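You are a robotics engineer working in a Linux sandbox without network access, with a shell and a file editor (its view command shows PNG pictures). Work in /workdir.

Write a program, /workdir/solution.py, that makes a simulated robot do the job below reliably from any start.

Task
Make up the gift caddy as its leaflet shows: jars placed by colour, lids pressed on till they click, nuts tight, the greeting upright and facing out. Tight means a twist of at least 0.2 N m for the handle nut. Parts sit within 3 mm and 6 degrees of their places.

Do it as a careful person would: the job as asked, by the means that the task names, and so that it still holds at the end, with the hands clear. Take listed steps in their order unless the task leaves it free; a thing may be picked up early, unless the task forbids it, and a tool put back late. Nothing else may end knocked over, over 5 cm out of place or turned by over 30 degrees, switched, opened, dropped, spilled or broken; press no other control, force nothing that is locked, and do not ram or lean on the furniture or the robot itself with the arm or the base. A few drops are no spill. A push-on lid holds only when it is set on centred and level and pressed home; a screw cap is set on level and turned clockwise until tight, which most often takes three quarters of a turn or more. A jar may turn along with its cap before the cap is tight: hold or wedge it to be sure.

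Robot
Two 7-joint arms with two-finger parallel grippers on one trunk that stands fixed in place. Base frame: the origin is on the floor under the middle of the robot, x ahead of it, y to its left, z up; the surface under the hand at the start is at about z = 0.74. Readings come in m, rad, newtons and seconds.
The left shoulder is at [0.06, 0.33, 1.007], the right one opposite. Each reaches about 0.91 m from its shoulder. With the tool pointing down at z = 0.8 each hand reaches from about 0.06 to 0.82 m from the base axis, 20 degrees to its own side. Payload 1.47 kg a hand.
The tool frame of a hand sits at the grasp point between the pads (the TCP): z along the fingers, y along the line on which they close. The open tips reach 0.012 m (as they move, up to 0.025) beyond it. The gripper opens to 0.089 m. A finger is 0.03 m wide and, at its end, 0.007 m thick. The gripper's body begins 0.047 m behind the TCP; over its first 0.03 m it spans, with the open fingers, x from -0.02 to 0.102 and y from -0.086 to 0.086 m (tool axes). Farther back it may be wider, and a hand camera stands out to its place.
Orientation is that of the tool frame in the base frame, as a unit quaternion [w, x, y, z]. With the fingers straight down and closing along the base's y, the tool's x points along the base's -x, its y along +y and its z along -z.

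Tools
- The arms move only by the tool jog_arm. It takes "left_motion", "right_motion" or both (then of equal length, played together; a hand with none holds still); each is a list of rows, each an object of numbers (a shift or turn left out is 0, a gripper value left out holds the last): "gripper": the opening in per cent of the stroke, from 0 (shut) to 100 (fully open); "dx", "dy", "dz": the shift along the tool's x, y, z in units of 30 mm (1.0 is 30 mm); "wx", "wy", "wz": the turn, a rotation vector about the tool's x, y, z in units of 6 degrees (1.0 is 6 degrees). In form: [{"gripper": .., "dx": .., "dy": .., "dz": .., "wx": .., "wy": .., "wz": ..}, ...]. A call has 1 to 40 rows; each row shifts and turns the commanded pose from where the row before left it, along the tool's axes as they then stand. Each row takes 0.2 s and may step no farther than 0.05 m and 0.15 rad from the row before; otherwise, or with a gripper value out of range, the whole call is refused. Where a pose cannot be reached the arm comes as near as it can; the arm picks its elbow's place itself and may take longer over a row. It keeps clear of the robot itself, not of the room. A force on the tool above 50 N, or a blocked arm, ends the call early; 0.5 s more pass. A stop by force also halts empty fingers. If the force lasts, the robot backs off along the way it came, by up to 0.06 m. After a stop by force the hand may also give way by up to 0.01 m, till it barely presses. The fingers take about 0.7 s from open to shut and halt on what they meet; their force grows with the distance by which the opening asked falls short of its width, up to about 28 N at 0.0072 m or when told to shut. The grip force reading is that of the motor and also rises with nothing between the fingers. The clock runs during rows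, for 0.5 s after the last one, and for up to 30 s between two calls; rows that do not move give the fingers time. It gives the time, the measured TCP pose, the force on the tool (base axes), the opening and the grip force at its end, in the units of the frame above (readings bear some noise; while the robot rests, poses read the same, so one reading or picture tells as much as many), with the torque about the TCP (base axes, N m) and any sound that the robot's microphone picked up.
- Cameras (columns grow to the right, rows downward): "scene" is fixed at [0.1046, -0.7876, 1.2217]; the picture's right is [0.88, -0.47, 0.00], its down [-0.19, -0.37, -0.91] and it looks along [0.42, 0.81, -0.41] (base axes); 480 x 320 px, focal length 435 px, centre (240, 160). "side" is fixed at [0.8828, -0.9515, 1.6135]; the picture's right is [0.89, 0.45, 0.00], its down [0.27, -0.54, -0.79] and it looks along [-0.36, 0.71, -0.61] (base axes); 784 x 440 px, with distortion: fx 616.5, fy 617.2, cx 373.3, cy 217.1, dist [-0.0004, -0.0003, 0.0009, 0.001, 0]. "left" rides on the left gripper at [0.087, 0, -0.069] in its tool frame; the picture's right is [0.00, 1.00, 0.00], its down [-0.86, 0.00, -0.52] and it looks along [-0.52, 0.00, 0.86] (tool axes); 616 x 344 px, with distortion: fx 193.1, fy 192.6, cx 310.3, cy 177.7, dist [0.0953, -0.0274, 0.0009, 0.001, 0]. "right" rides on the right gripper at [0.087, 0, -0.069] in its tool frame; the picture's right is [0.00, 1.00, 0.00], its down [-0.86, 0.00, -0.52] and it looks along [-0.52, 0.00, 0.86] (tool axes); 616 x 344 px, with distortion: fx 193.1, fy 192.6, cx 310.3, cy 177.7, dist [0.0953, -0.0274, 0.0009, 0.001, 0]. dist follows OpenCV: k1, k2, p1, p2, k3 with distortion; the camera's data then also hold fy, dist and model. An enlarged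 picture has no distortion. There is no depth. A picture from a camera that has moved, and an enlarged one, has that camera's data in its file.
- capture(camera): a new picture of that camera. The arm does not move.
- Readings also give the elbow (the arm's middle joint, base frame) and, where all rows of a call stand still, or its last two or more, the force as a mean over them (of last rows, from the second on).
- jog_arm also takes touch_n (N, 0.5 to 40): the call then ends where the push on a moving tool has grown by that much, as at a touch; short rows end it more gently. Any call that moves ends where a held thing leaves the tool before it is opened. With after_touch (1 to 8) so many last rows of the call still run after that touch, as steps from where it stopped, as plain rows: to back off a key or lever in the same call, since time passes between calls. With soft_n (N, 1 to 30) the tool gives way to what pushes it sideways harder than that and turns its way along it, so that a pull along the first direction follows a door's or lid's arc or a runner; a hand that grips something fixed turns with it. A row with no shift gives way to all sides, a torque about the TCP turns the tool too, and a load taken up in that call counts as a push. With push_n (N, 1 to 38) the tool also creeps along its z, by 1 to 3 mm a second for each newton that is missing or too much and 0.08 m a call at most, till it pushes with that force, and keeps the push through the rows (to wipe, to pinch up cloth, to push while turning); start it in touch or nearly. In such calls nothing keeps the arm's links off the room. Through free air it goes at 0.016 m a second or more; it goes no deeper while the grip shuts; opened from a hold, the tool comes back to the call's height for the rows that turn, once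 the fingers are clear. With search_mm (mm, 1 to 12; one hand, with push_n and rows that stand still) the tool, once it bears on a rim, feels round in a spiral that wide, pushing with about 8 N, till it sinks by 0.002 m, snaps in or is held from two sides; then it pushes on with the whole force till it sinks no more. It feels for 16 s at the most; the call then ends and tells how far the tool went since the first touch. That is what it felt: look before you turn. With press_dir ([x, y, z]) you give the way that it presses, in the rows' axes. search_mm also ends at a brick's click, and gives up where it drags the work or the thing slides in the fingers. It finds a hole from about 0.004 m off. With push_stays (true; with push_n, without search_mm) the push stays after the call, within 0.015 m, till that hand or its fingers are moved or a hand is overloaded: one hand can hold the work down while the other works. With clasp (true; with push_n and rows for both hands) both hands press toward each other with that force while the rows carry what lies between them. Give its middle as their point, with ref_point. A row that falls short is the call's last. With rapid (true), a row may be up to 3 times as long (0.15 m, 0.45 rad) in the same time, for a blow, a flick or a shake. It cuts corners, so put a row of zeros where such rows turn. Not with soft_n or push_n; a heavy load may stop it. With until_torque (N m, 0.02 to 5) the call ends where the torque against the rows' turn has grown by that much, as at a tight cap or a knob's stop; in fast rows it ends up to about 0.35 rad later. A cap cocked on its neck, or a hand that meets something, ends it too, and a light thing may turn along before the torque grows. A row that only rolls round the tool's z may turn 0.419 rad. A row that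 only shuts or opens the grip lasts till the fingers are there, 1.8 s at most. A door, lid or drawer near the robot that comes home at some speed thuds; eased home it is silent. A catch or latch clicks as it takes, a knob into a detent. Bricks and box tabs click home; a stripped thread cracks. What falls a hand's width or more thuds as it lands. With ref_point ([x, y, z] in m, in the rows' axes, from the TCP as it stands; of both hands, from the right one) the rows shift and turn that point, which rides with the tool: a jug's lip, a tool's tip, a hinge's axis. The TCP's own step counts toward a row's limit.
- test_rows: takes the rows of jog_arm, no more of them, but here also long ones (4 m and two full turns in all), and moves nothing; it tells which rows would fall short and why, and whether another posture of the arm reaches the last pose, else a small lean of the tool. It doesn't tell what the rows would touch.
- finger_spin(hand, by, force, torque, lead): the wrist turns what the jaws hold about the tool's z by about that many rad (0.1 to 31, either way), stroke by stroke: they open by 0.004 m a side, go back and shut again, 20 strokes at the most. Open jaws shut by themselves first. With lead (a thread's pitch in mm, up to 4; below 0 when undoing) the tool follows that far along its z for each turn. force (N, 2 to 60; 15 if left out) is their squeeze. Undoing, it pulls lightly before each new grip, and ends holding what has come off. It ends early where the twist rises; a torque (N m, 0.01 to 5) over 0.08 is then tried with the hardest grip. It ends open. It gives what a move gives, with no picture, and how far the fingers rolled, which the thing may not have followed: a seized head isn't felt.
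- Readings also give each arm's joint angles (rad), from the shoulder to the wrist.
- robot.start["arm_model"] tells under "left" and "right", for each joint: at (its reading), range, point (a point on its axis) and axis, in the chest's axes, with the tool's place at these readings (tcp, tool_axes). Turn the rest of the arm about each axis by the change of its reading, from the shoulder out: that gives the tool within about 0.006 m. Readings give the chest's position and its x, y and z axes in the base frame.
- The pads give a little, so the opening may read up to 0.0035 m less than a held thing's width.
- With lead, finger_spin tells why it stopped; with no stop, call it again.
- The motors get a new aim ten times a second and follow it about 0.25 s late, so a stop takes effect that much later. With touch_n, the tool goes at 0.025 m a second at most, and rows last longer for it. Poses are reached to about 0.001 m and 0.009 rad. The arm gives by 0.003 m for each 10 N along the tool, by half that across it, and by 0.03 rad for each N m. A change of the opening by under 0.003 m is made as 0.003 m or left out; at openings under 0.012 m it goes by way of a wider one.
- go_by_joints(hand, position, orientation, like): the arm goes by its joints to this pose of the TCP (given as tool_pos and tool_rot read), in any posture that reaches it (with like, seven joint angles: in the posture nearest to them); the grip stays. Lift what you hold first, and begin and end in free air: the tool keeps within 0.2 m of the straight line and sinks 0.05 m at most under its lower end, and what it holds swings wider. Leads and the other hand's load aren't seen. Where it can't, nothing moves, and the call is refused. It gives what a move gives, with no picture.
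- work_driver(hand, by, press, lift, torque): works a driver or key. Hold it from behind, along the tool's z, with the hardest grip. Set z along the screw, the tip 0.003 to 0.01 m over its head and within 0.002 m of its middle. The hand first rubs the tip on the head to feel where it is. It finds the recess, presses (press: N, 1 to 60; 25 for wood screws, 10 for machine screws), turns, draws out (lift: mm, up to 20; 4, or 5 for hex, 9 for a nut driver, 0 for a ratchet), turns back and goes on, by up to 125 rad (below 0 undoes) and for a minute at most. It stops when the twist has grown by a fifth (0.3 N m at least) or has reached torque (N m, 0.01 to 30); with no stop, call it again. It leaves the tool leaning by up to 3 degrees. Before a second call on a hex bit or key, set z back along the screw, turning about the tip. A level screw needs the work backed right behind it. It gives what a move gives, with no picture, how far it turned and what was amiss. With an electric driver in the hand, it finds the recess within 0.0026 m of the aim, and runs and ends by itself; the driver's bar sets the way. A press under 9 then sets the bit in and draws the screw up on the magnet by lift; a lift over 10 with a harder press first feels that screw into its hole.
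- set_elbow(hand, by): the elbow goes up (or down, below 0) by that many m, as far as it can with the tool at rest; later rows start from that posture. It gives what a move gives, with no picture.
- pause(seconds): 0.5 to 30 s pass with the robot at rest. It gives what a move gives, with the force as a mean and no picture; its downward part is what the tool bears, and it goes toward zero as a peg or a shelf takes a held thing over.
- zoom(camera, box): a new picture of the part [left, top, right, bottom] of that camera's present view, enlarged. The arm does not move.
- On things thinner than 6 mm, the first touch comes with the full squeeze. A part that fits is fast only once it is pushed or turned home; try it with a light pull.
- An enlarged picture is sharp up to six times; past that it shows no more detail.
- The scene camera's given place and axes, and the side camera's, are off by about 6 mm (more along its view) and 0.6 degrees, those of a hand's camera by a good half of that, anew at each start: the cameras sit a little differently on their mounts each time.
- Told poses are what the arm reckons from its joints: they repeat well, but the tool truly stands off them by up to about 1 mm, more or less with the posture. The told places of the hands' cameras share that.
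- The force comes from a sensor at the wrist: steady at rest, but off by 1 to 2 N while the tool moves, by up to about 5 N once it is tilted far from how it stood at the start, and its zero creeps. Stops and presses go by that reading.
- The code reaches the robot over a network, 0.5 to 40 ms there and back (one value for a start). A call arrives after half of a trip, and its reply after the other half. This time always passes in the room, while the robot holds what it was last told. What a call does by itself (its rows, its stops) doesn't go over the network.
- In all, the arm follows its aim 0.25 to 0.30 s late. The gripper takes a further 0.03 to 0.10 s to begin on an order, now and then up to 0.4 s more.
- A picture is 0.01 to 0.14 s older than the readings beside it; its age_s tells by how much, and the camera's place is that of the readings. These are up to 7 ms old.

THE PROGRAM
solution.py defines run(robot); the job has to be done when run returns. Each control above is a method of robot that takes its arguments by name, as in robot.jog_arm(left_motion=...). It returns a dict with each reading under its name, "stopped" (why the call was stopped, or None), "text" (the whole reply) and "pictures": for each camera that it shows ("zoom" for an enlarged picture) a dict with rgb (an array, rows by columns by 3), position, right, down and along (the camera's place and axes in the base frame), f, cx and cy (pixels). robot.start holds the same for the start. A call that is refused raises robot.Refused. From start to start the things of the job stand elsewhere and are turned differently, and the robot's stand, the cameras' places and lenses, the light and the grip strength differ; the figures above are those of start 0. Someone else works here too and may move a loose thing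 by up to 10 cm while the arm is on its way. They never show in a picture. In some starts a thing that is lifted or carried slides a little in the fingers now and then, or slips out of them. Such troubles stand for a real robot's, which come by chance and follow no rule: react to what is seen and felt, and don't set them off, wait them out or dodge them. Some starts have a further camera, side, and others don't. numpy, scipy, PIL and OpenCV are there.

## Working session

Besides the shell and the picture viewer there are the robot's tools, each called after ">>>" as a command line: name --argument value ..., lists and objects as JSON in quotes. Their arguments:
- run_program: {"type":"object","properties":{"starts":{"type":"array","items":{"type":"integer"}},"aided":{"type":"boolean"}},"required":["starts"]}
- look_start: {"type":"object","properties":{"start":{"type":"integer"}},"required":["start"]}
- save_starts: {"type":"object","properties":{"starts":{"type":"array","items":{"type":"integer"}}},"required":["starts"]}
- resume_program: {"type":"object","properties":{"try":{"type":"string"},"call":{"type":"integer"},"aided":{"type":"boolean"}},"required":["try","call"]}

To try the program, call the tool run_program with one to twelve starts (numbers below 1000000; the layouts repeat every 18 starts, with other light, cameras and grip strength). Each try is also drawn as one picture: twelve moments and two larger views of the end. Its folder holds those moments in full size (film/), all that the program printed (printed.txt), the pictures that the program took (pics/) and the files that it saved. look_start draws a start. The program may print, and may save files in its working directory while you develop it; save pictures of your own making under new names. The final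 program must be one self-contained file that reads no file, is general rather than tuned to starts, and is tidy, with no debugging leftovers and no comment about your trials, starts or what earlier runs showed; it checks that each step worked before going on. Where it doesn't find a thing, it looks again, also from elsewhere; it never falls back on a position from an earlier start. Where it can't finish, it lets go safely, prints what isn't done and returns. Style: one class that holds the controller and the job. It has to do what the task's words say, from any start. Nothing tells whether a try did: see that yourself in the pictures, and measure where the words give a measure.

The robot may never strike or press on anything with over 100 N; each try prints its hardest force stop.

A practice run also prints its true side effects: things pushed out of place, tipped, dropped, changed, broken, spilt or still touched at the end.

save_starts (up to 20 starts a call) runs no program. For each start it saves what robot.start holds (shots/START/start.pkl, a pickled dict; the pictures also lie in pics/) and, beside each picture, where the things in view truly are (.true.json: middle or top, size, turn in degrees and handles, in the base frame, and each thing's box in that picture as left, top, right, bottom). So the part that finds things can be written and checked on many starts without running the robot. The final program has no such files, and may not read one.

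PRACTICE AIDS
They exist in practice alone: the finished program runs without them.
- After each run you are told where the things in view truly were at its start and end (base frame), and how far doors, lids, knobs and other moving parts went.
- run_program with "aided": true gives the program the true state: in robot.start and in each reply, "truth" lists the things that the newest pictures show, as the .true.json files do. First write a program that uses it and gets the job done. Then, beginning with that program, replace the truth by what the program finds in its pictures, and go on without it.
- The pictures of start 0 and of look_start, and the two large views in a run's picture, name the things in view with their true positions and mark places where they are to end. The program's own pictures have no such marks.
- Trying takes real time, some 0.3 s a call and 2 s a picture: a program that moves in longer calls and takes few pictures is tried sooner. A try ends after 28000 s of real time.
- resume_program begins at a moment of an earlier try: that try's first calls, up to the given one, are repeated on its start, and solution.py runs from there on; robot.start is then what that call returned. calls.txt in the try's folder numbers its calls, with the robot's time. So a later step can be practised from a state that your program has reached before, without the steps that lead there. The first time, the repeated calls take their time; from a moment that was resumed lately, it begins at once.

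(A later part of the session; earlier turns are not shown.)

```bash
cd /workdir; mkdir -p dev; cat > dev/truth.py <<'E'
import json,glob
def load(s):
    seen={}
    for f in sorted(glob.glob(f'/workdir/shots/{s}/pics/*.true.json')):
        for t in json.load(open(f))['things']:
            t=dict(t); t.pop('box',None)
            seen[json.dumps(t)]=t
    return [seen[k] for k in sorted(seen)]
E
python3 -c "
import sys,pickle;sys.path.insert(0,'dev')
from truth import load
for s in range(18):
    T=load(s)
    d=pickle.load(open(f'shots/{s}/start.pkl','rb'))
    c=[t for t in T if t['name']=='gift caddy'][0]
    print('== start',s,c['centre'],c['yaw'],list(d['pictures']),d['left_tool_pos'],d['right_tool_pos'],d['chest position'])
    for t in T:
        if t is c: continue
        print('   %-18s %7.3f %7.3f %6.3f yaw %5.0f tilt %3.0f'%(t['name'],t['centre'][0]-c['centre'][0],t['centre'][1]-c['centre'][1],t['centre'][2],t['yaw'],t['tilt']), t['size'] if 'div' in t['name'] and 0 else '')
"
```

```text
== start 0 [0.52, 0.02, 0.825] -90.0 ['scene', 'right', 'left', 'side'] [0.4091, 0.2161, 1.0333] [0.4519, -0.0984, 1.0265] [-0.0001, -0.0002, 1.0071]
   carrying bar        -0.145   0.000  0.758 yaw   -90 tilt   0 
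   chilli roll jar      0.022   0.175  0.782 yaw    23 tilt   0 
   chilli roll jar      0.120   0.258  0.782 yaw   -62 tilt   0 
   greeting plaque     -0.105  -0.200  0.774 yaw   -90 tilt   0 
   handle nut          -0.182  -0.318  0.759 yaw   -81 tilt   0 
   handle nut          -0.175  -0.228  0.759 yaw    56 tilt   0 
   jar lid             -0.152   0.249  0.759 yaw   -90 tilt   0 
   jar lid             -0.067   0.335  0.759 yaw   -90 tilt   0 
   long divider         0.100  -0.260  0.770 yaw   -90 tilt   0 
   plain roll jar       0.018   0.249  0.782 yaw   -90 tilt   0 
   plain roll jar       0.213   0.339  0.765 yaw   -95 tilt  90 
   seaweed roll jar     0.018   0.335  0.782 yaw   -90 tilt   0 
   seaweed roll jar     0.103   0.163  0.782 yaw   -90 tilt   0 
   short divider       -0.030  -0.240  0.770 yaw   -90 tilt   0 
   short divider        0.035  -0.240  0.770 yaw   -90 tilt   0 
== start 1 [0.67, 0.17, 0.825] -90.0 ['scene', 'right', 'left', 'side'] [0.4264, 0.3529, 1.0168] [0.4621, -0.0244, 1.028] [0.0001, 0.0, 1.0068]
   carrying bar        -0.145   0.000  0.758 yaw   -90 tilt   0 
   chilli roll jar      0.018   0.163  0.782 yaw   -90 tilt   0 
   chilli roll jar      0.103   0.249  0.782 yaw   -90 tilt   0 
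   greeting plaque     -0.105  -0.200  0.774 yaw   -90 tilt   0 
   handle nut          -0.153  -0.334  0.759 yaw   -29 tilt   0 
   handle nut          -0.100  -0.304  0.759 yaw   165 tilt   0 
   jar lid             -0.152   0.249  0.759 yaw   -90 tilt   0 
   jar lid             -0.080   0.355  0.759 yaw   158 tilt   0 
   long divider         0.100  -0.260  0.770 yaw   -90 tilt   0 
   plain roll jar       0.018   0.249  0.782 yaw   -90 tilt   0 
   plain roll jar       0.099   0.378  0.782 yaw    31 tilt   0 
   seaweed roll jar     0.018   0.335  0.782 yaw   -90 tilt   0 
   seaweed roll jar     0.103   0.163  0.782 yaw   -90 tilt   0 
   short divider       -0.030  -0.240  0.770 yaw   -90 tilt   0 
   short divider        0.035  -0.240  0.770 yaw   -90 tilt   0 
== start 2 [0.52, 0.12, 0.825] -90.0 ['scene', 'right', 'left', 'side'] [0.3643, 0.2857, 1.0805] [0.5038, -0.0155, 1.0675] [0.0001, -0.0001, 1.0071]
   carrying bar        -0.180  -0.017  0.758 yaw    80 tilt   0 
   chilli roll jar      0.018   0.163  0.782 yaw   -90 tilt   0 
   chilli roll jar      0.103   0.249  0.782 yaw   -90 tilt   0 
   greeting plaque     -0.105  -0.200  0.774 yaw   -90 tilt   0 
   handle nut          -0.206  -0.297  0.750 yaw    28 tilt  28 
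   handle nut          -0.161  -0.214  0.759 yaw     5 tilt   0 
   jar lid             -0.152   0.249  0.759 yaw   -90 tilt   0 
   jar lid             -0.066   0.377  0.759 yaw  -126 tilt   0 
   long divider         0.100  -0.260  0.770 yaw   -90 tilt   0 
   plain roll jar       0.021   0.232  0.782 yaw   -78 tilt   0 
   plain roll jar       0.085   0.445  0.765 yaw   174 tilt  90 
   seaweed roll jar     0.018   0.315  0.782 yaw    22 tilt   0 
   seaweed roll jar     0.103   0.163  0.782 yaw   -90 tilt   0 
   short divider       -0.030  -0.240  0.770 yaw   -90 tilt   0 
   short divider        0.035  -0.240  0.770 yaw   -90 tilt   0 
== start 3 [0.57, 0.12, 0.825] -90.0 ['scene', 'right', 'left', 'side'] [0.3754, 0.3146, 1.0748] [0.3906, -0.0272, 1.0927] [-0.0002, -0.0001, 1.0071]
   carrying bar        -0.145   0.000  0.758 yaw   -90 tilt   0 
   chilli roll jar      0.018   0.163  0.782 yaw   -90 tilt   0 
   chilli roll jar      0.142   0.285  0.782 yaw    26 tilt   0 
   greeting plaque     -0.105  -0.200  0.774 yaw   -90 tilt   0 
   handle nut          -0.183  -0.238  0.759 yaw   131 tilt   0 
   handle nut          -0.178  -0.304  0.759 yaw  -124 tilt   0 
   jar lid             -0.198   0.242  0.758 yaw   -15 tilt  27 
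   jar lid             -0.067   0.335  0.759 yaw   -90 tilt   0 
   long divider         0.100  -0.260  0.770 yaw   -90 tilt   0 
   plain roll jar       0.018   0.249  0.782 yaw   -90 tilt   0 
   plain roll jar       0.114   0.369  0.782 yaw    13 tilt   0 
   seaweed roll jar     0.018   0.335  0.782 yaw   -90 tilt   0 
   seaweed roll jar     0.103   0.163  0.782 yaw   -90 tilt   0 
   short divider       -0.030  -0.240  0.770 yaw   -90 tilt   0 
   short divider        0.035  -0.240  0.770 yaw   -90 tilt   0 
== start 4 [0.52, 0.02, 0.825] -90.0 ['scene', 'right', 'left', 'side'] [0.3925, 0.246, 1.0783] [0.4343, -0.1611, 1.0449] [0.0, -0.0001, 1.0069]
   carrying bar        -0.207  -0.054  0.752 yaw   -90 tilt  33 
   chilli roll jar      0.018   0.163  0.782 yaw   -90 tilt   0 
   chilli roll jar      0.103   0.249  0.782 yaw   -90 tilt   0 
   greeting plaque     -0.105  -0.200  0.774 yaw   -90 tilt   0 
   handle nut          -0.175  -0.340  0.759 yaw   125 tilt   0 
   handle nut          -0.152  -0.275  0.759 yaw   111 tilt   0 
   jar lid             -0.152   0.249  0.759 yaw   -90 tilt   0 
   jar lid             -0.067   0.335  0.759 yaw   -90 tilt   0 
   long divider         0.100  -0.260  0.770 yaw   -90 tilt   0 
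   plain roll jar       0.018   0.249  0.782 yaw   -90 tilt   0 
   plain roll jar       0.103   0.335  0.782 yaw   -90 tilt   0 
   seaweed roll jar     0.033   0.325  0.782 yaw  -173 tilt   0 
   seaweed roll jar     0.103   0.163  0.782 yaw   -90 tilt   0 
   short divider       -0.030  -0.240  0.770 yaw   -90 tilt   0 
   short divider        0.035  -0.240  0.770 yaw   -90 tilt   0 
== start 5 [0.45, -0.003, 0.825] -89.0 ['scene', 'right', 'left', 'side'] [0.3927, 0.244, 1.112] [0.4986, -0.0847, 1.0698] [-0.0001, -0.0002, 1.0069]
   carrying bar        -0.141   0.017  0.758 yaw   -83 tilt   0 
   chilli roll jar      0.038   0.186  0.782 yaw   -90 tilt   0 
   chilli roll jar      0.149   0.281  0.782 yaw   -98 tilt   0 
   greeting plaque     -0.085  -0.177  0.774 yaw   -90 tilt   0 
   handle nut          -0.132  -0.264  0.759 yaw   176 tilt   0 
   handle nut          -0.120  -0.352  0.759 yaw    43 tilt   0 
   jar lid             -0.159   0.301  0.759 yaw  -107 tilt   0 
   jar lid             -0.052   0.395  0.759 yaw  -136 tilt   0 
   long divider         0.120  -0.237  0.770 yaw   -90 tilt   0 
   plain roll jar       0.038   0.272  0.782 yaw   -90 tilt   0 
   plain roll jar       0.123   0.358  0.782 yaw   -90 tilt   0 
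   seaweed roll jar     0.045   0.383  0.782 yaw  -154 tilt   0 
   seaweed roll jar     0.123   0.186  0.782 yaw   -90 tilt   0 
   short divider       -0.010  -0.217  0.770 yaw   -90 tilt   0 
   short divider        0.055  -0.217  0.770 yaw   -90 tilt   0 
== start 6 [0.57, 0.07, 0.825] -90.0 ['scene', 'right', 'left', 'side'] [0.3979, 0.237, 1.0846] [0.5021, -0.0594, 1.0389] [0.0002, -0.0001, 1.0069]
   carrying bar        -0.145   0.000  0.758 yaw   -90 tilt   0 
   chilli roll jar      0.018   0.163  0.782 yaw   -90 tilt   0 
   chilli roll jar      0.104   0.284  0.782 yaw  -165 tilt   0 
   greeting plaque     -0.105  -0.200  0.774 yaw   -90 tilt   0 
   handle nut          -0.193  -0.305  0.759 yaw   178 tilt   0 
   handle nut          -0.179  -0.250  0.759 yaw  -118 tilt   0 
   jar lid             -0.169   0.249  0.759 yaw   -54 tilt   0 
   jar lid             -0.067   0.335  0.759 yaw   -90 tilt   0 
   long divider         0.100  -0.260  0.770 yaw   -90 tilt   0 
   plain roll jar       0.018   0.249  0.782 yaw   -90 tilt   0 
   plain roll jar       0.147   0.444  0.765 yaw  -177 tilt  90 
   seaweed roll jar     0.018   0.335  0.782 yaw   -90 tilt   0 
   seaweed roll jar     0.103   0.163  0.782 yaw   -90 tilt   0 
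   short divider       -0.030  -0.240  0.770 yaw   -90 tilt   0 
   short divider        0.035  -0.240  0.770 yaw   -90 tilt   0 
== start 7 [0.57, 0.02, 0.825] -90.0 ['scene', 'right', 'left', 'side'] [0.386, 0.2551, 1.1116] [0.4487, -0.1121, 1.0256] [0.0, -0.0001, 1.007]
   carrying bar        -0.185  -0.020  0.758 yaw   -84 tilt   0 
   chilli roll jar      0.010   0.173  0.782 yaw  -141 tilt   0 
   chilli roll jar      0.103   0.249  0.782 yaw   -90 tilt   0 
   greeting plaque     -0.105  -0.200  0.774 yaw   -90 tilt   0 
   handle nut          -0.191  -0.334  0.759 yaw   175 tilt   0 
   handle nut          -0.087  -0.291  0.759 yaw   -93 tilt   0 
   jar lid             -0.152   0.249  0.759 yaw   -90 tilt   0 
   jar lid             -0.067   0.335  0.759 yaw   -90 tilt   0 
   long divider         0.100  -0.260  0.770 yaw   -90 tilt   0 
   plain roll jar       0.018   0.249  0.782 yaw   -90 tilt   0 
   plain roll jar       0.125   0.444  0.765 yaw  -177 tilt  90 
   seaweed roll jar     0.034   0.340  0.782 yaw    24 tilt   0 
   seaweed roll jar     0.103   0.163  0.782 yaw   -90 tilt   0 
   short divider       -0.030  -0.240  0.770 yaw   -90 tilt   0 
   short divider        0.035  -0.240  0.770 yaw   -90 tilt   0 
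== start 8 [0.57, 0.02, 0.825] -90.0 ['scene', 'right', 'left', 'side'] [0.4367, 0.3097, 1.0151] [0.4464, -0.1217, 1.0408] [-0.0001, -0.0, 1.007]
   carrying bar        -0.145   0.000  0.758 yaw   -90 tilt   0 
   chilli roll jar      0.018   0.163  0.782 yaw   -90 tilt   0 
   chilli roll jar      0.103   0.249  0.782 yaw   -90 tilt   0 
   greeting plaque     -0.105  -0.200  0.774 yaw   -90 tilt   0 
   handle nut          -0.182  -0.391  0.750 yaw   -16 tilt  29 
   handle nut          -0.152  -0.281  0.759 yaw    95 tilt   0 
   jar lid             -0.165   0.232  0.759 yaw     5 tilt   0 
   jar lid             -0.048   0.386  0.757 yaw    93 tilt  23 
   long divider         0.100  -0.260  0.770 yaw   -90 tilt   0 
   plain roll jar       0.018   0.249  0.782 yaw   -90 tilt   0 
   plain roll jar       0.105   0.377  0.782 yaw   113 tilt   0 
   seaweed roll jar     0.018   0.335  0.782 yaw   -90 tilt   0 
   seaweed roll jar     0.103   0.163  0.782 yaw   -90 tilt   0 
   short divider       -0.030  -0.240  0.770 yaw   -90 tilt   0 
   short divider        0.035  -0.240  0.770 yaw   -90 tilt   0 
== start 9 [0.52, 0.07, 0.825] -90.0 ['scene', 'right', 'left', 'side'] [0.4819, 0.3645, 1.0619] [0.3846, -0.076, 1.0535] [-0.0, 0.0001, 1.007]
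   carrying bar        -0.145   0.000  0.758 yaw   -90 tilt   0 
   chilli roll jar      0.018   0.163  0.782 yaw   -90 tilt   0 
   chilli roll jar      0.203   0.282  0.765 yaw    90 tilt  90 
   greeting plaque     -0.105  -0.200  0.774 yaw   -90 tilt   0 
   handle nut          -0.179  -0.287  0.759 yaw   133 tilt   0 
   handle nut          -0.112  -0.390  0.750 yaw    19 tilt  28 
   jar lid             -0.163   0.308  0.759 yaw   101 tilt   0 
   jar lid             -0.041   0.370  0.759 yaw    35 tilt   0 
   long divider         0.100  -0.260  0.770 yaw   -90 tilt   0 
   plain roll jar       0.018   0.249  0.782 yaw   -90 tilt   0 
   plain roll jar       0.208   0.360  0.765 yaw    87 tilt  90 
   seaweed roll jar     0.042   0.337  0.782 yaw   170 tilt   0 
   seaweed roll jar     0.103   0.163  0.782 yaw   -90 tilt   0 
   short divider       -0.030  -0.240  0.770 yaw   -90 tilt   0 
   short divider        0.035  -0.240  0.770 yaw   -90 tilt   0 
== start 10 [0.57, 0.02, 0.825] -90.0 ['scene', 'right', 'left', 'side'] [0.397, 0.2369, 1.1082] [0.4908, -0.0914, 1.004] [-0.0001, 0.0001, 1.0072]
   carrying bar        -0.140  -0.016  0.758 yaw   108 tilt   0 
   chilli roll jar      0.018   0.163  0.782 yaw   -90 tilt   0 
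   chilli roll jar      0.092   0.240  0.782 yaw   119 tilt   0 
   greeting plaque     -0.105  -0.200  0.774 yaw   -90 tilt   0 
   handle nut          -0.167  -0.232  0.759 yaw   -36 tilt   0 
   handle nut          -0.083  -0.284  0.759 yaw  -143 tilt   0 
   jar lid             -0.169   0.237  0.759 yaw  -179 tilt   0 
   jar lid             -0.056   0.386  0.757 yaw  -172 tilt  24 
   long divider         0.100  -0.260  0.770 yaw   -90 tilt   0 
   plain roll jar       0.018   0.249  0.782 yaw   -90 tilt   0 
   plain roll jar       0.103   0.335  0.782 yaw   -90 tilt   0 
   seaweed roll jar     0.030   0.337  0.782 yaw   109 tilt   0 
   seaweed roll jar     0.103   0.163  0.782 yaw   -90 tilt   0 
   short divider       -0.030  -0.240  0.770 yaw   -90 tilt   0 
   short divider        0.035  -0.240  0.770 yaw   -90 tilt   0 
== start 11 [0.57, 0.02, 0.825] -90.0 ['scene', 'right', 'left', 'side'] [0.3908, 0.2483, 1.086] [0.373, -0.1192, 1.0759] [0.0, 0.0, 1.0069]
   carrying bar        -0.145   0.000  0.758 yaw   -90 tilt   0 
   chilli roll jar      0.018   0.163  0.782 yaw   -90 tilt   0 
   chilli roll jar      0.103   0.249  0.782 yaw   -90 tilt   0 
   greeting plaque     -0.105  -0.200  0.774 yaw   -90 tilt   0 
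   handle nut          -0.138  -0.249  0.759 yaw   -23 tilt   0 
   handle nut          -0.124  -0.375  0.759 yaw    -9 tilt   0 
   jar lid             -0.152   0.249  0.759 yaw   -90 tilt   0 
   jar lid             -0.067   0.335  0.759 yaw   -90 tilt   0 
   long divider         0.100  -0.260  0.770 yaw   -90 tilt   0 
   plain roll jar       0.028   0.229  0.782 yaw    -2 tilt   0 
   plain roll jar       0.138   0.443  0.766 yaw     2 tilt  90 
   seaweed roll jar     0.018   0.335  0.782 yaw   -90 tilt   0 
   seaweed roll jar     0.103   0.163  0.782 yaw   -90 tilt   0 
   short divider       -0.030  -0.240  0.770 yaw   -90 tilt   0 
   short divider        0.035  -0.240  0.770 yaw   -90 tilt   0 
== start 12 [0.618, 0.013, 0.825] -89.0 ['scene', 'right', 'left', 'side'] [0.4227, 0.1881, 1.0861] [0.3735, -0.118, 1.0682] [-0.0001, -0.0001, 1.0069]
   carrying bar        -0.172  -0.019  0.758 yaw    80 tilt   0 
   chilli roll jar     -0.030   0.170  0.782 yaw   -90 tilt   0 
   chilli roll jar      0.055   0.256  0.782 yaw   -90 tilt   0 
   greeting plaque     -0.153  -0.193  0.774 yaw   -90 tilt   0 
   handle nut          -0.188  -0.283  0.759 yaw  -140 tilt   0 
   handle nut          -0.145  -0.332  0.759 yaw    93 tilt   0 
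   jar lid             -0.200   0.256  0.759 yaw   -90 tilt   0 
   jar lid             -0.108   0.381  0.759 yaw    99 tilt   0 
   long divider         0.052  -0.253  0.770 yaw   -90 tilt   0 
   plain roll jar      -0.030   0.256  0.782 yaw   -90 tilt   0 
   plain roll jar       0.096   0.453  0.765 yaw   179 tilt  90 
   seaweed roll jar    -0.030   0.342  0.782 yaw   -90 tilt   0 
   seaweed roll jar     0.055   0.170  0.782 yaw   -90 tilt   0 
   short divider       -0.078  -0.233  0.770 yaw   -90 tilt   0 
   short divider       -0.013  -0.233  0.770 yaw   -90 tilt   0 
== start 13 [0.62, 0.02, 0.825] -90.0 ['scene', 'right', 'left', 'side'] [0.3936, 0.2432, 1.0779] [0.4362, -0.1541, 1.0187] [0.0002, -0.0, 1.007]
   carrying bar        -0.112  -0.011  0.758 yaw   -91 tilt   0 
   chilli roll jar      0.018   0.163  0.782 yaw   -90 tilt   0 
   chilli roll jar      0.141   0.296  0.782 yaw    -1 tilt   0 
   greeting plaque     -0.105  -0.200  0.774 yaw   -90 tilt   0 
   handle nut          -0.098  -0.291  0.759 yaw    81 tilt   0 
   handle nut          -0.094  -0.352  0.759 yaw  -123 tilt   0 
   jar lid             -0.152   0.249  0.759 yaw   -90 tilt   0 
   jar lid             -0.067   0.335  0.759 yaw   -90 tilt   0 
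   long divider         0.100  -0.260  0.770 yaw   -90 tilt   0 
   plain roll jar       0.018   0.249  0.782 yaw   -90 tilt   0 
   plain roll jar       0.141   0.445  0.766 yaw    -5 tilt  90 
   seaweed roll jar     0.018   0.335  0.782 yaw   -90 tilt   0 
   seaweed roll jar     0.103   0.163  0.782 yaw   -90 tilt   0 
   short divider       -0.030  -0.240  0.770 yaw   -90 tilt   0 
   short divider        0.035  -0.240  0.770 yaw   -90 tilt   0 
== start 14 [0.509, 0.114, 0.825] -90.0 ['scene', 'right', 'left', 'side'] [0.4298, 0.317, 1.0042] [0.4595, -0.0575, 1.0352] [0.0001, -0.0001, 1.0068]
   carrying bar        -0.145   0.000  0.758 yaw   -90 tilt   0 
   chilli roll jar      0.017   0.164  0.782 yaw   -90 tilt   0 
   chilli roll jar      0.101   0.250  0.782 yaw   -90 tilt   0 
   greeting plaque     -0.104  -0.200  0.774 yaw   -90 tilt   0 
   handle nut          -0.166  -0.299  0.759 yaw   135 tilt   0 
   handle nut          -0.101  -0.354  0.759 yaw   -59 tilt   0 
   jar lid             -0.154   0.248  0.759 yaw   -90 tilt   0 
   jar lid             -0.070   0.335  0.759 yaw   -90 tilt   0 
   long divider         0.101  -0.259  0.770 yaw   -90 tilt   0 
   plain roll jar       0.016   0.250  0.782 yaw   -90 tilt   0 
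   plain roll jar       0.125   0.344  0.782 yaw   130 tilt   0 
   seaweed roll jar     0.015   0.336  0.782 yaw   -90 tilt   0 
   seaweed roll jar     0.102   0.164  0.782 yaw   -90 tilt   0 
   short divider       -0.029  -0.240  0.770 yaw   -90 tilt   0 
   short divider        0.036  -0.239  0.770 yaw   -90 tilt   0 
== start 15 [0.47, 0.02, 0.825] -90.0 ['scene', 'right', 'left', 'side'] [0.3457, 0.184, 1.1114] [0.377, -0.1063, 1.0752] [-0.0001, 0.0001, 1.007]
   carrying bar        -0.145   0.000  0.758 yaw   -90 tilt   0 
   chilli roll jar      0.018   0.163  0.782 yaw   -90 tilt   0 
   chilli roll jar      0.103   0.249  0.782 yaw   -90 tilt   0 
   greeting plaque     -0.105  -0.200  0.774 yaw   -90 tilt   0 
   handle nut          -0.192  -0.290  0.759 yaw    24 tilt   0 
   handle nut          -0.166  -0.344  0.759 yaw    43 tilt   0 
   jar lid             -0.193   0.261  0.759 yaw   -79 tilt   0 
   jar lid             -0.066   0.372  0.759 yaw   -24 tilt   0 
   long divider         0.100  -0.260  0.770 yaw   -90 tilt   0 
   plain roll jar       0.018   0.249  0.782 yaw   -90 tilt   0 
   plain roll jar       0.139   0.368  0.782 yaw  -106 tilt   0 
   seaweed roll jar     0.037   0.446  0.765 yaw   179 tilt  90 
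   seaweed roll jar     0.103   0.163  0.782 yaw   -90 tilt   0 
   short divider       -0.030  -0.240  0.770 yaw   -90 tilt   0 
   short divider        0.035  -0.240  0.770 yaw   -90 tilt   0 
== start 16 [0.528, 0.01, 0.825] -104.0 ['scene', 'right', 'left', 'side'] [0.4118, 0.2104, 1.0325] [0.3685, -0.1322, 1.0839] [0.0, -0.0001, 1.0071]
   carrying bar        -0.162   0.013  0.758 yaw   -90 tilt   0 
   chilli roll jar      0.001   0.176  0.782 yaw   -90 tilt   0 
   chilli roll jar      0.074   0.245  0.782 yaw     8 tilt   0 
   greeting plaque     -0.121  -0.187  0.774 yaw   -90 tilt   0 
   handle nut          -0.182  -0.226  0.759 yaw   -77 tilt   0 
   handle nut          -0.176  -0.343  0.759 yaw   -41 tilt   0 
   jar lid             -0.170   0.262  0.759 yaw   -90 tilt   0 
   jar lid             -0.080   0.363  0.759 yaw  -153 tilt   0 
   long divider         0.084  -0.247  0.770 yaw   -90 tilt   0 
   plain roll jar       0.000   0.262  0.782 yaw   -90 tilt   0 
   plain roll jar       0.185   0.378  0.765 yaw    95 tilt  90 
   seaweed roll jar     0.035   0.368  0.782 yaw     2 tilt   0 
   seaweed roll jar     0.086   0.176  0.782 yaw   -90 tilt   0 
   short divider       -0.046  -0.227  0.770 yaw   -90 tilt   0 
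   short divider        0.019  -0.227  0.770 yaw   -90 tilt   0 
== start 17 [0.648, 0.107, 0.825] 1.0 ['scene', 'right', 'left', 'side'] [0.4645, 0.3697, 1.0473] [0.3883, -0.0501, 1.0513] [0.0001, 0.0, 1.007]
   carrying bar        -0.178  -0.097  0.756 yaw    95 tilt  27 
   chilli roll jar      0.040   0.176  0.782 yaw   -90 tilt   0 
   chilli roll jar      0.156   0.276  0.782 yaw  -104 tilt   0 
   greeting plaque     -0.083  -0.187  0.774 yaw   -90 tilt   0 
   handle nut          -0.142  -0.254  0.759 yaw   -72 tilt   0 
   handle nut          -0.141  -0.377  0.750 yaw   160 tilt  28 
   jar lid             -0.130   0.262  0.759 yaw   -90 tilt   0 
   jar lid             -0.073   0.361  0.759 yaw   175 tilt   0 
   long divider         0.122  -0.247  0.770 yaw   -90 tilt   0 
   plain roll jar       0.040   0.262  0.782 yaw   -90 tilt   0 
   plain roll jar       0.137   0.368  0.782 yaw   -60 tilt   0 
   seaweed roll jar     0.040   0.348  0.782 yaw   -90 tilt   0 
   seaweed roll jar     0.111   0.191  0.782 yaw    -8 tilt   0 
   short divider       -0.008  -0.227  0.770 yaw   -90 tilt   0 
   short divider        0.057  -0.227  0.770 yaw   -90 tilt   0 
```

```bash
cd /workdir; python3 -c "
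import cv2,numpy as np
ims=[cv2.imread(f'shots/{s}/pics/000_scene.png') for s in range(18)]
cv2.imwrite('dev/m_scene.png',np.vstack([np.hstack(ims[i*4:i*4+4]) for i in range(4)]))
ims=[cv2.imread(f'shots/{s}/pics/000_left.png') for s in range(18)]
cv2.imwrite('dev/m_left.png',np.vstack([np.hstack(ims[i*3:i*3+3]) for i in range(4)]))
"
```

```text
(no output)
```

View /workdir/dev/m_scene.png

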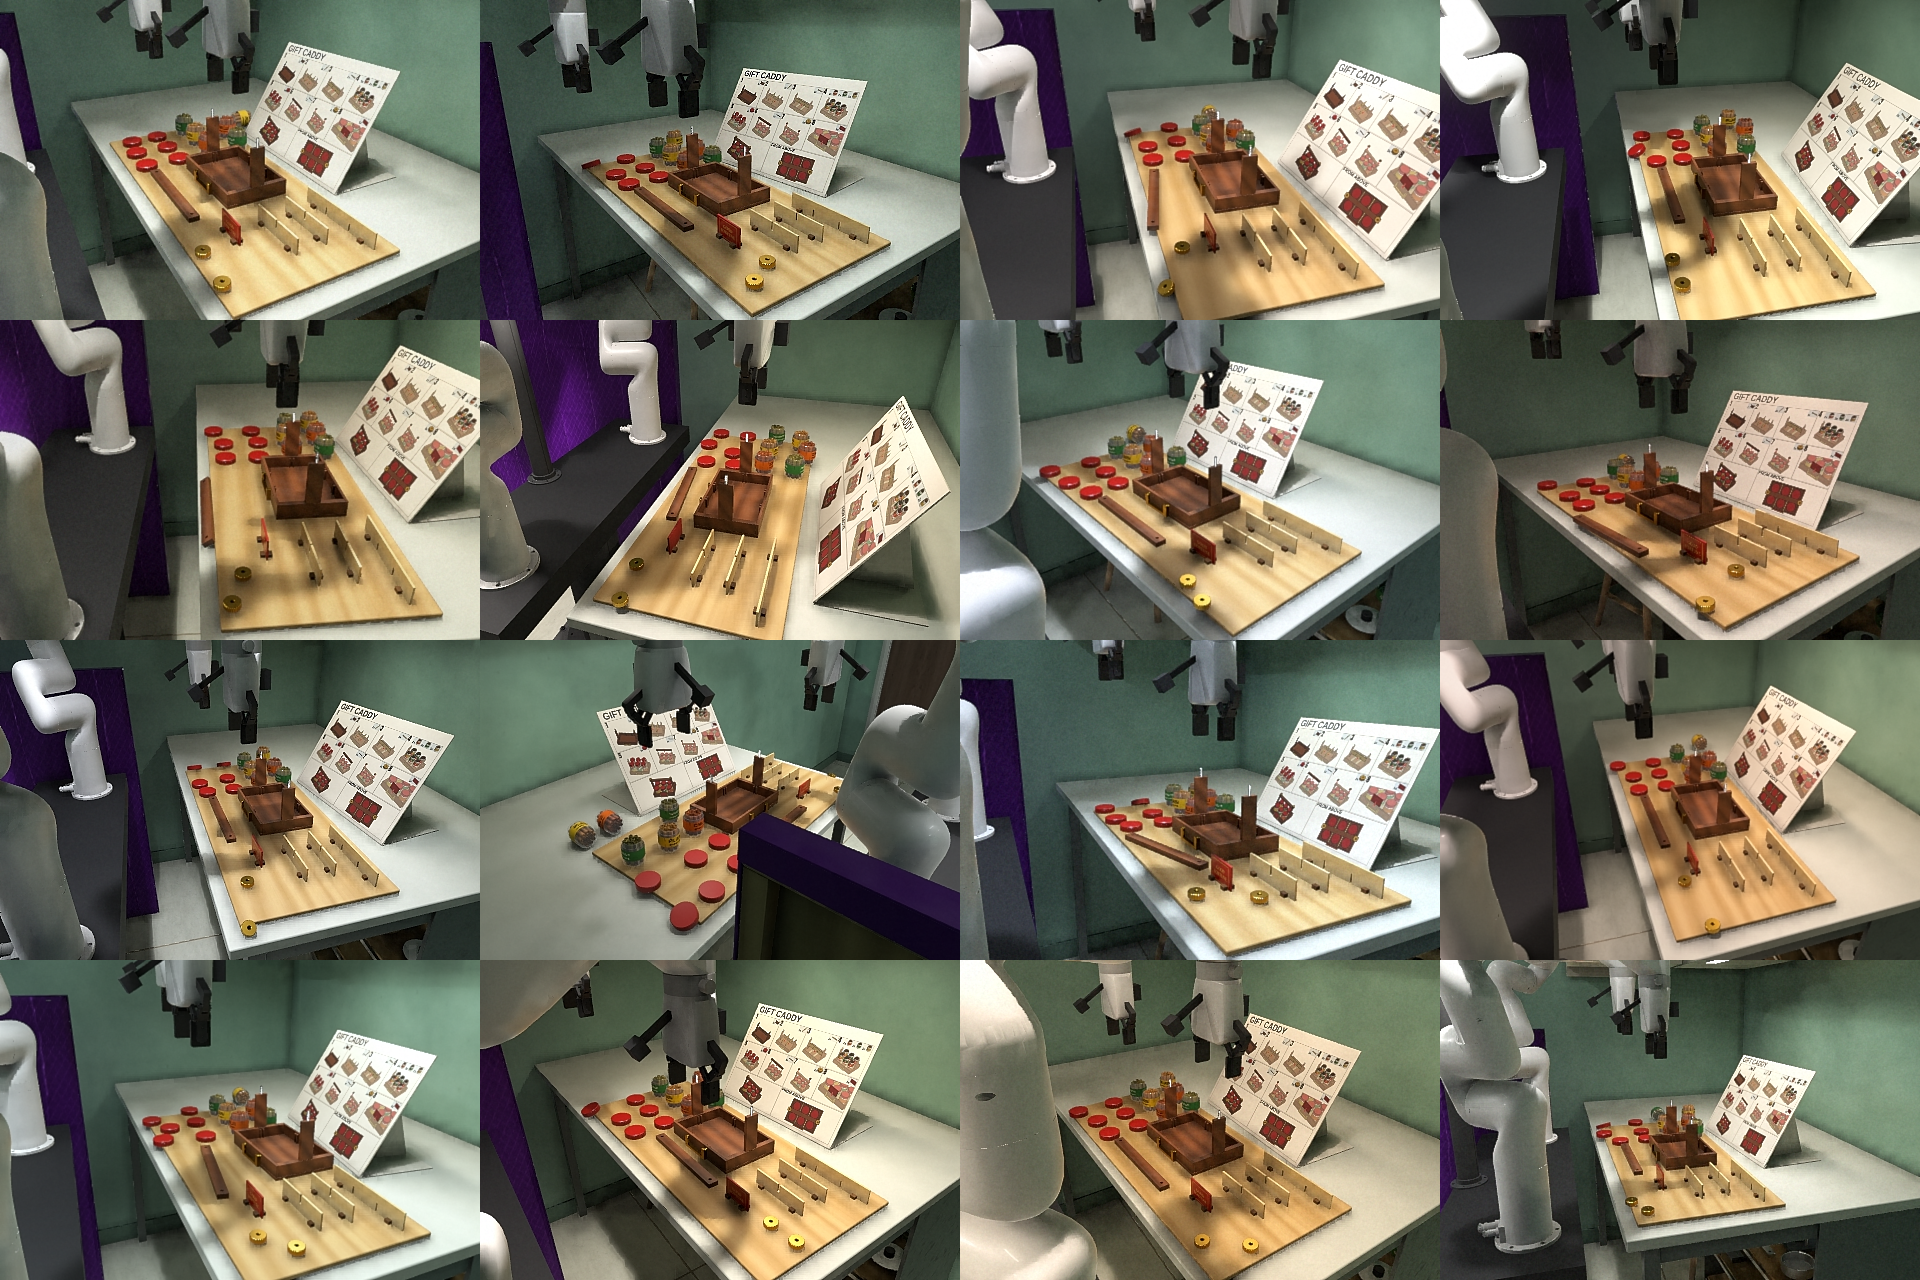

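View /workdir/dev/m_left.png

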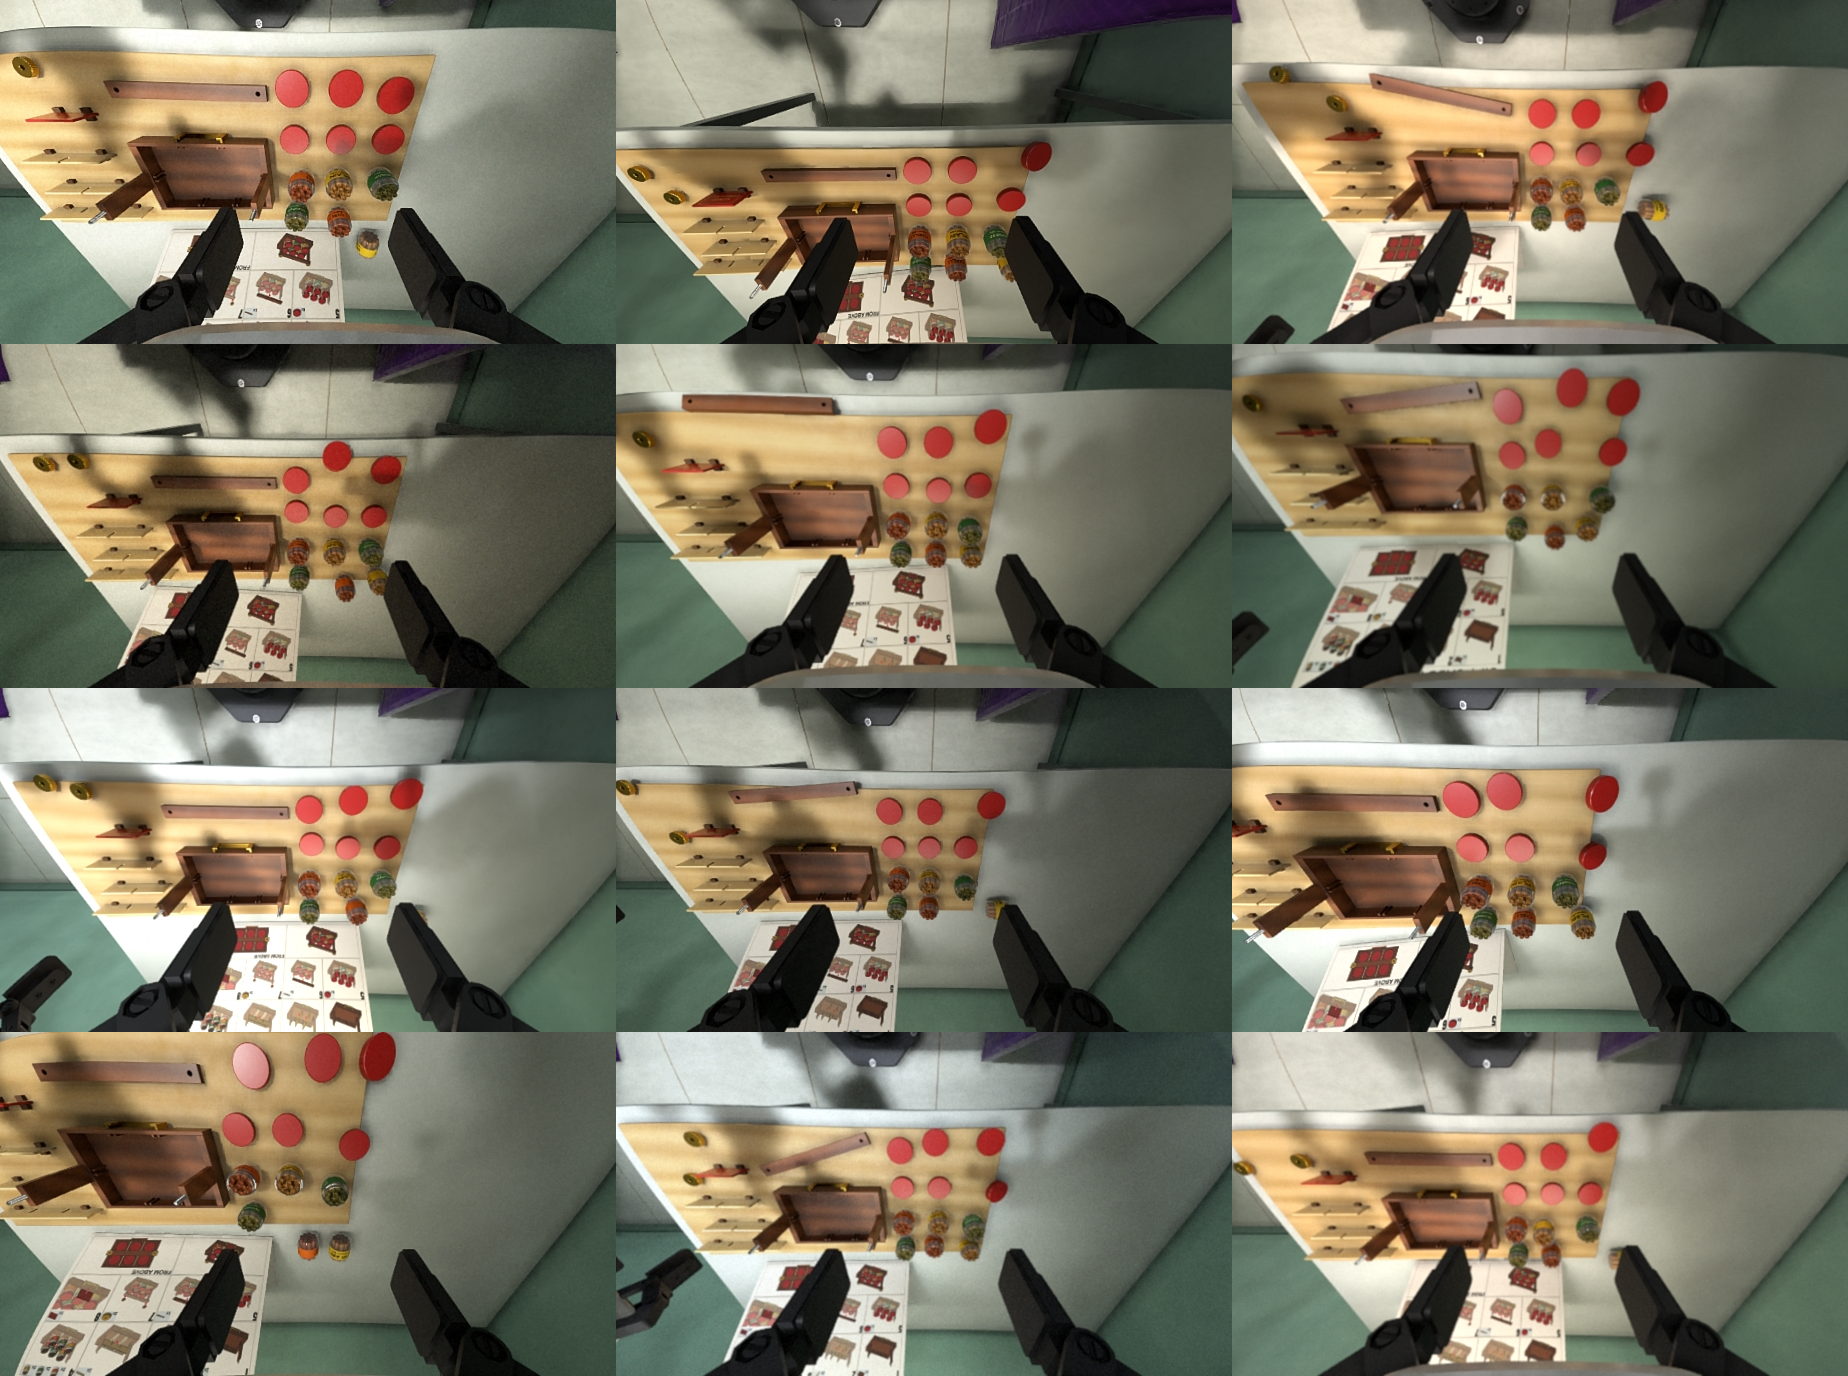

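```bash
cd /workdir; cat > dev/base.py <<'E'
import numpy as np, cv2
from scipy.spatial.transform import Rotation as Rot
def quat2R(q):
    return Rot.from_quat([q[1],q[2],q[3],q[0]]).as_matrix()
def R2quat(R):
    x,y,z,w=Rot.from_matrix(R).as_quat(); return [float(w),float(x),float(y),float(z)]
R0=np.diag([-1.,1,-1])
def Rz(a): return Rot.from_euler('z',a,degrees=True).as_matrix()
def Ry(a): return Rot.from_euler('y',a,degrees=True).as_matrix()
def Rx(a): return Rot.from_euler('x',a,degrees=True).as_matrix()
class B:
    def __init__(s,robot):
        s.r=robot; s.last=robot.start; s.n=0
    def pose(s,h):
        return np.array(s.last[h+'_tool_pos']),quat2R(s.last[h+'_tool_rot'])
    def rows(s,h,p,R,step=0.04,turn=0.13,grip=None):
        p0,Rc=s.pose(h)
        rv=Rot.from_matrix(Rc.T@R).as_rotvec()
        n=int(max(1,np.ceil(np.linalg.norm(p-p0)/step),np.ceil(np.linalg.norm(rv)/turn)))
        out=[]
        for i in range(n):
            d=Rc.T@(p-p0)/n/0.03; w=rv/n/np.radians(6)
            row=dict(dx=d[0],dy=d[1],dz=d[2],wx=w[0],wy=w[1],wz=w[2])
            if grip is not None: row['gripper']=grip
            out.append({k:float(v) for k,v in row.items()})
            Rc=Rc@Rot.from_rotvec(rv/n).as_matrix()
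        return out
    def move(s,h,p,R=None,step=0.04,grip=None,**kw):
        p=np.array(p,float)
        if R is None: R=s.pose(h)[1]
        rows=s.rows(h,p,R,step,grip=grip)
        for i in range(0,len(rows),40):
            s.last=s.r.jog_arm(**{h+'_motion':rows[i:i+40]},**kw)
        q,Q=s.pose(h)
        print('move',h,np.round(p,4),'err',np.round((q-p)*1000,1),'rot',np.round(np.degrees(Rot.from_matrix(R.T@Q).as_rotvec()),2),s.last['stopped'],s.last['clock'],s.last[h+'_wrist_force'],list(s.last['pictures']))
        return s.last
    def zoom(s,c,box):
        r=s.r.zoom(camera=c,box=box); return r['pictures']['zoom']
    def cap(s,c):
        r=s.r.capture(camera=c); return r['pictures'][c]
E
cat dev/base.py > solution.py; cat >> solution.py <<'E'
def run(robot):
    b=B(robot)
    print([m for m in dir(robot) if not m.startswith('_')])
    z=b.zoom('scene',[240,30,410,200]); print({k:(v.shape if k=='rgb' else v) for k,v in z.items()})
    r=b.move('left',[0.35,0.35,1.05],R0)
    print(r['text'])
    r=b.move('right',[0.52,0.0,1.05],Ry(-20)@R0,grip=100)
    b.cap('right')
    z=b.zoom('right',[200,100,420,300]); print({k:(v.shape if k=='rgb' else v) for k,v in z.items()})
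    r=b.move('right',[0.60,0.0,1.10],Ry(-40)@R0,grip=100)
    b.cap('right')
    z=b.zoom('right',[150,0,460,240])
E
```

```text
(no output)
```

>>> run_program --starts '[0]' --aided true

```text
start 0: the program ran to its end; ended at 4 s after 8 calls; force stops 0; side effects: none; picture: runs/002_start0/film.png
truly, at the start (base frame, m): gift caddy middle [0.52, 0.02, 0.825], turned -90.0 degrees; long divider middle [0.62, -0.24, 0.77], turned -90.0 degrees; short divider middle [0.555, -0.22, 0.77], turned -90.0 degrees; short divider middle [0.49, -0.22, 0.77], turned -90.0 degrees; plain roll jar middle [0.538, 0.269, 0.782], turned -90.0 degrees; plain roll jar middle [0.733, 0.359, 0.765], turned -95.0 degrees; seaweed roll jar middle [0.623, 0.183, 0.782], turned -90.0 degrees; seaweed roll jar middle [0.538, 0.355, 0.782], turned -90.0 degrees; chilli roll jar middle [0.542, 0.195, 0.782], turned 23.0 degrees; chilli roll jar middle [0.64, 0.278, 0.782], turned -62.0 degrees; carrying bar middle [0.375, 0.02, 0.758], turned -90.0 degrees; greeting plaque middle [0.415, -0.18, 0.774], turned -90.0 degrees; handle nut middle [0.345, -0.208, 0.759], turned 56.0 degrees; handle nut middle [0.338, -0.298, 0.759], turned -81.0 degrees; jar lid middle [0.368, 0.269, 0.759], turned -90.0 degrees; jar lid middle [0.453, 0.355, 0.759], turned -90.0 degrees
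truly, at the end (base frame, m): gift caddy middle [0.52, 0.02, 0.825], turned -90.0 degrees; long divider middle [0.62, -0.24, 0.77], turned -90.0 degrees; short divider middle [0.555, -0.22, 0.77], turned -90.0 degrees; short divider middle [0.49, -0.22, 0.77], turned -90.0 degrees; plain roll jar middle [0.538, 0.269, 0.782], turned -90.0 degrees; plain roll jar middle [0.733, 0.359, 0.765], turned -95.0 degrees; seaweed roll jar middle [0.623, 0.183, 0.782], turned -90.0 degrees; seaweed roll jar middle [0.538, 0.355, 0.782], turned -90.0 degrees; chilli roll jar middle [0.542, 0.195, 0.782], turned 23.0 degrees; chilli roll jar middle [0.64, 0.278, 0.782], turned -62.0 degrees; carrying bar middle [0.375, 0.02, 0.758], turned -90.0 degrees; greeting plaque middle [0.415, -0.18, 0.774], turned -90.0 degrees; handle nut middle [0.345, -0.208, 0.759], turned 56.0 degrees; handle nut middle [0.338, -0.298, 0.759], turned -81.0 degrees; jar lid middle [0.368, 0.269, 0.759], turned -90.0 degrees; jar lid middle [0.453, 0.355, 0.759], turned -90.0 degrees
['Refused', 'start']
{'position': array([ 0.1046, -0.7876,  1.2217]), 'right': array([ 0.8843, -0.4669,  0.    ]), 'down': array([-0.1933, -0.3661, -0.9103]), 'along': array([ 0.425,  0.805, -0.414]), 'f': 818.5, 'cx': 80.0, 'cy': 244.7, 'age_s': 0.016, 'rgb': (320, 480, 3)}
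move left [0.35 0.35 1.05] err [ 40.1 -86.9 -11.1] rot [-0.11 -0.11  0.  ] stopped in row 3 (left hand): the arm was blocked; the commanded pose is now the measured one 1.1 [0.2, 0.1, 0.1] []
clock: 1.1
left_tool_pos: [0.3901, 0.2631, 1.0389]
left_tool_rot: [0.001, 0.0, 1.0, 0.001]
left_wrist_force: [0.2, 0.1, 0.1]
left_moment: [-0.02, 0.02, 0.0]
left_opening: 0.0888
left_gripper_force: 0.1
left_joint angles: [1.318, -0.796, -0.791, 2.26, -0.536, 1.513, -2.407]
left_elbow: [0.0501, 0.5171, 1.2378]
right_tool_pos: [0.4521, -0.0982, 1.0261]
right_tool_rot: [0.001, -0.003, 1.0, 0.001]
right_wrist_force: [0.1, 0.2, -0.1]
right_moment: [-0.03, 0.02, 0.01]
right_opening: 0.0888
right_gripper_force: 0.1
right_joint angles: [0.457, -0.079, 0.075, 1.958, 0.005, 1.26, -2.616]
right_elbow: [0.0851, -0.314, 1.303]
left joints allow a turn about the tool's z of: [1.396, -6.109]
the left upper arm leant on something, up to 22 N
chest position: [0.0002, -0.0006, 1.0071]
chest axes: [[1.0, 0.0, -0.0002], [0.0, 1.0, 0.0006], [0.0002, -0.0006, 1.0]]
stops so far: 1
stopped in row 3 (left hand): the arm was blocked; the commanded pose is now the measured one
move right [0.52 0.   1.05] err [0.2 1.3 0.8] rot [0.   0.19 0.  ] None 2.5 [-0.1, 0.1, 0.0] []
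{'position': array([4.1570e-01, 2.0000e-04, 1.0877e+00]), 'right': array([1.8e-03, 1.0e+00, 5.0e-04]), 'down': array([ 0.6296, -0.0015,  0.7769]), 'along': array([ 0.7769, -0.0011, -0.6296]), 'f': 342.2, 'cx': 308.7, 'cy': 136.2, 'age_s': 0.034, 'rgb': (346, 616, 3)}
move right [0.6 0.  1.1] err [-0.8 -0.9  0. ] rot [ 0.18 -0.13 -0.19] None 3.9 [-0.2, 0.2, 0.2] []
```

```bash
cd /workdir; ls -R runs/002_start0; cat runs/002_start0/calls.txt | cut -c1-200
```

```text
runs/002_start0:
calls.txt
film
film.png
pics
printed.txt
solution.py

runs/002_start0/film:
00_0s.png
01_0s.png
02_0s.png
03_0s.png
04_0s.png
05_0s.png
06_4s.png
07_4s.png
08_4s.png
09_4s.png
10_4s.png
11_4s.png

runs/002_start0/pics:
000_left.json
000_left.png
000_right.json
000_right.png
000_scene.json
000_scene.png
000_side.json
000_side.png
001_zoom.json
001_zoom.png
004_right.json
004_right.png
005_zoom.json
005_zoom.png
007_right.json
007_right.png
008_zoom.json
008_zoom.png
1 0.1 s zoom
2 1.1 s jog_arm
3 2.5 s jog_arm
4 2.5 s capture
5 2.5 s zoom
6 3.9 s jog_arm
7 3.9 s capture
8 3.9 s zoom
```

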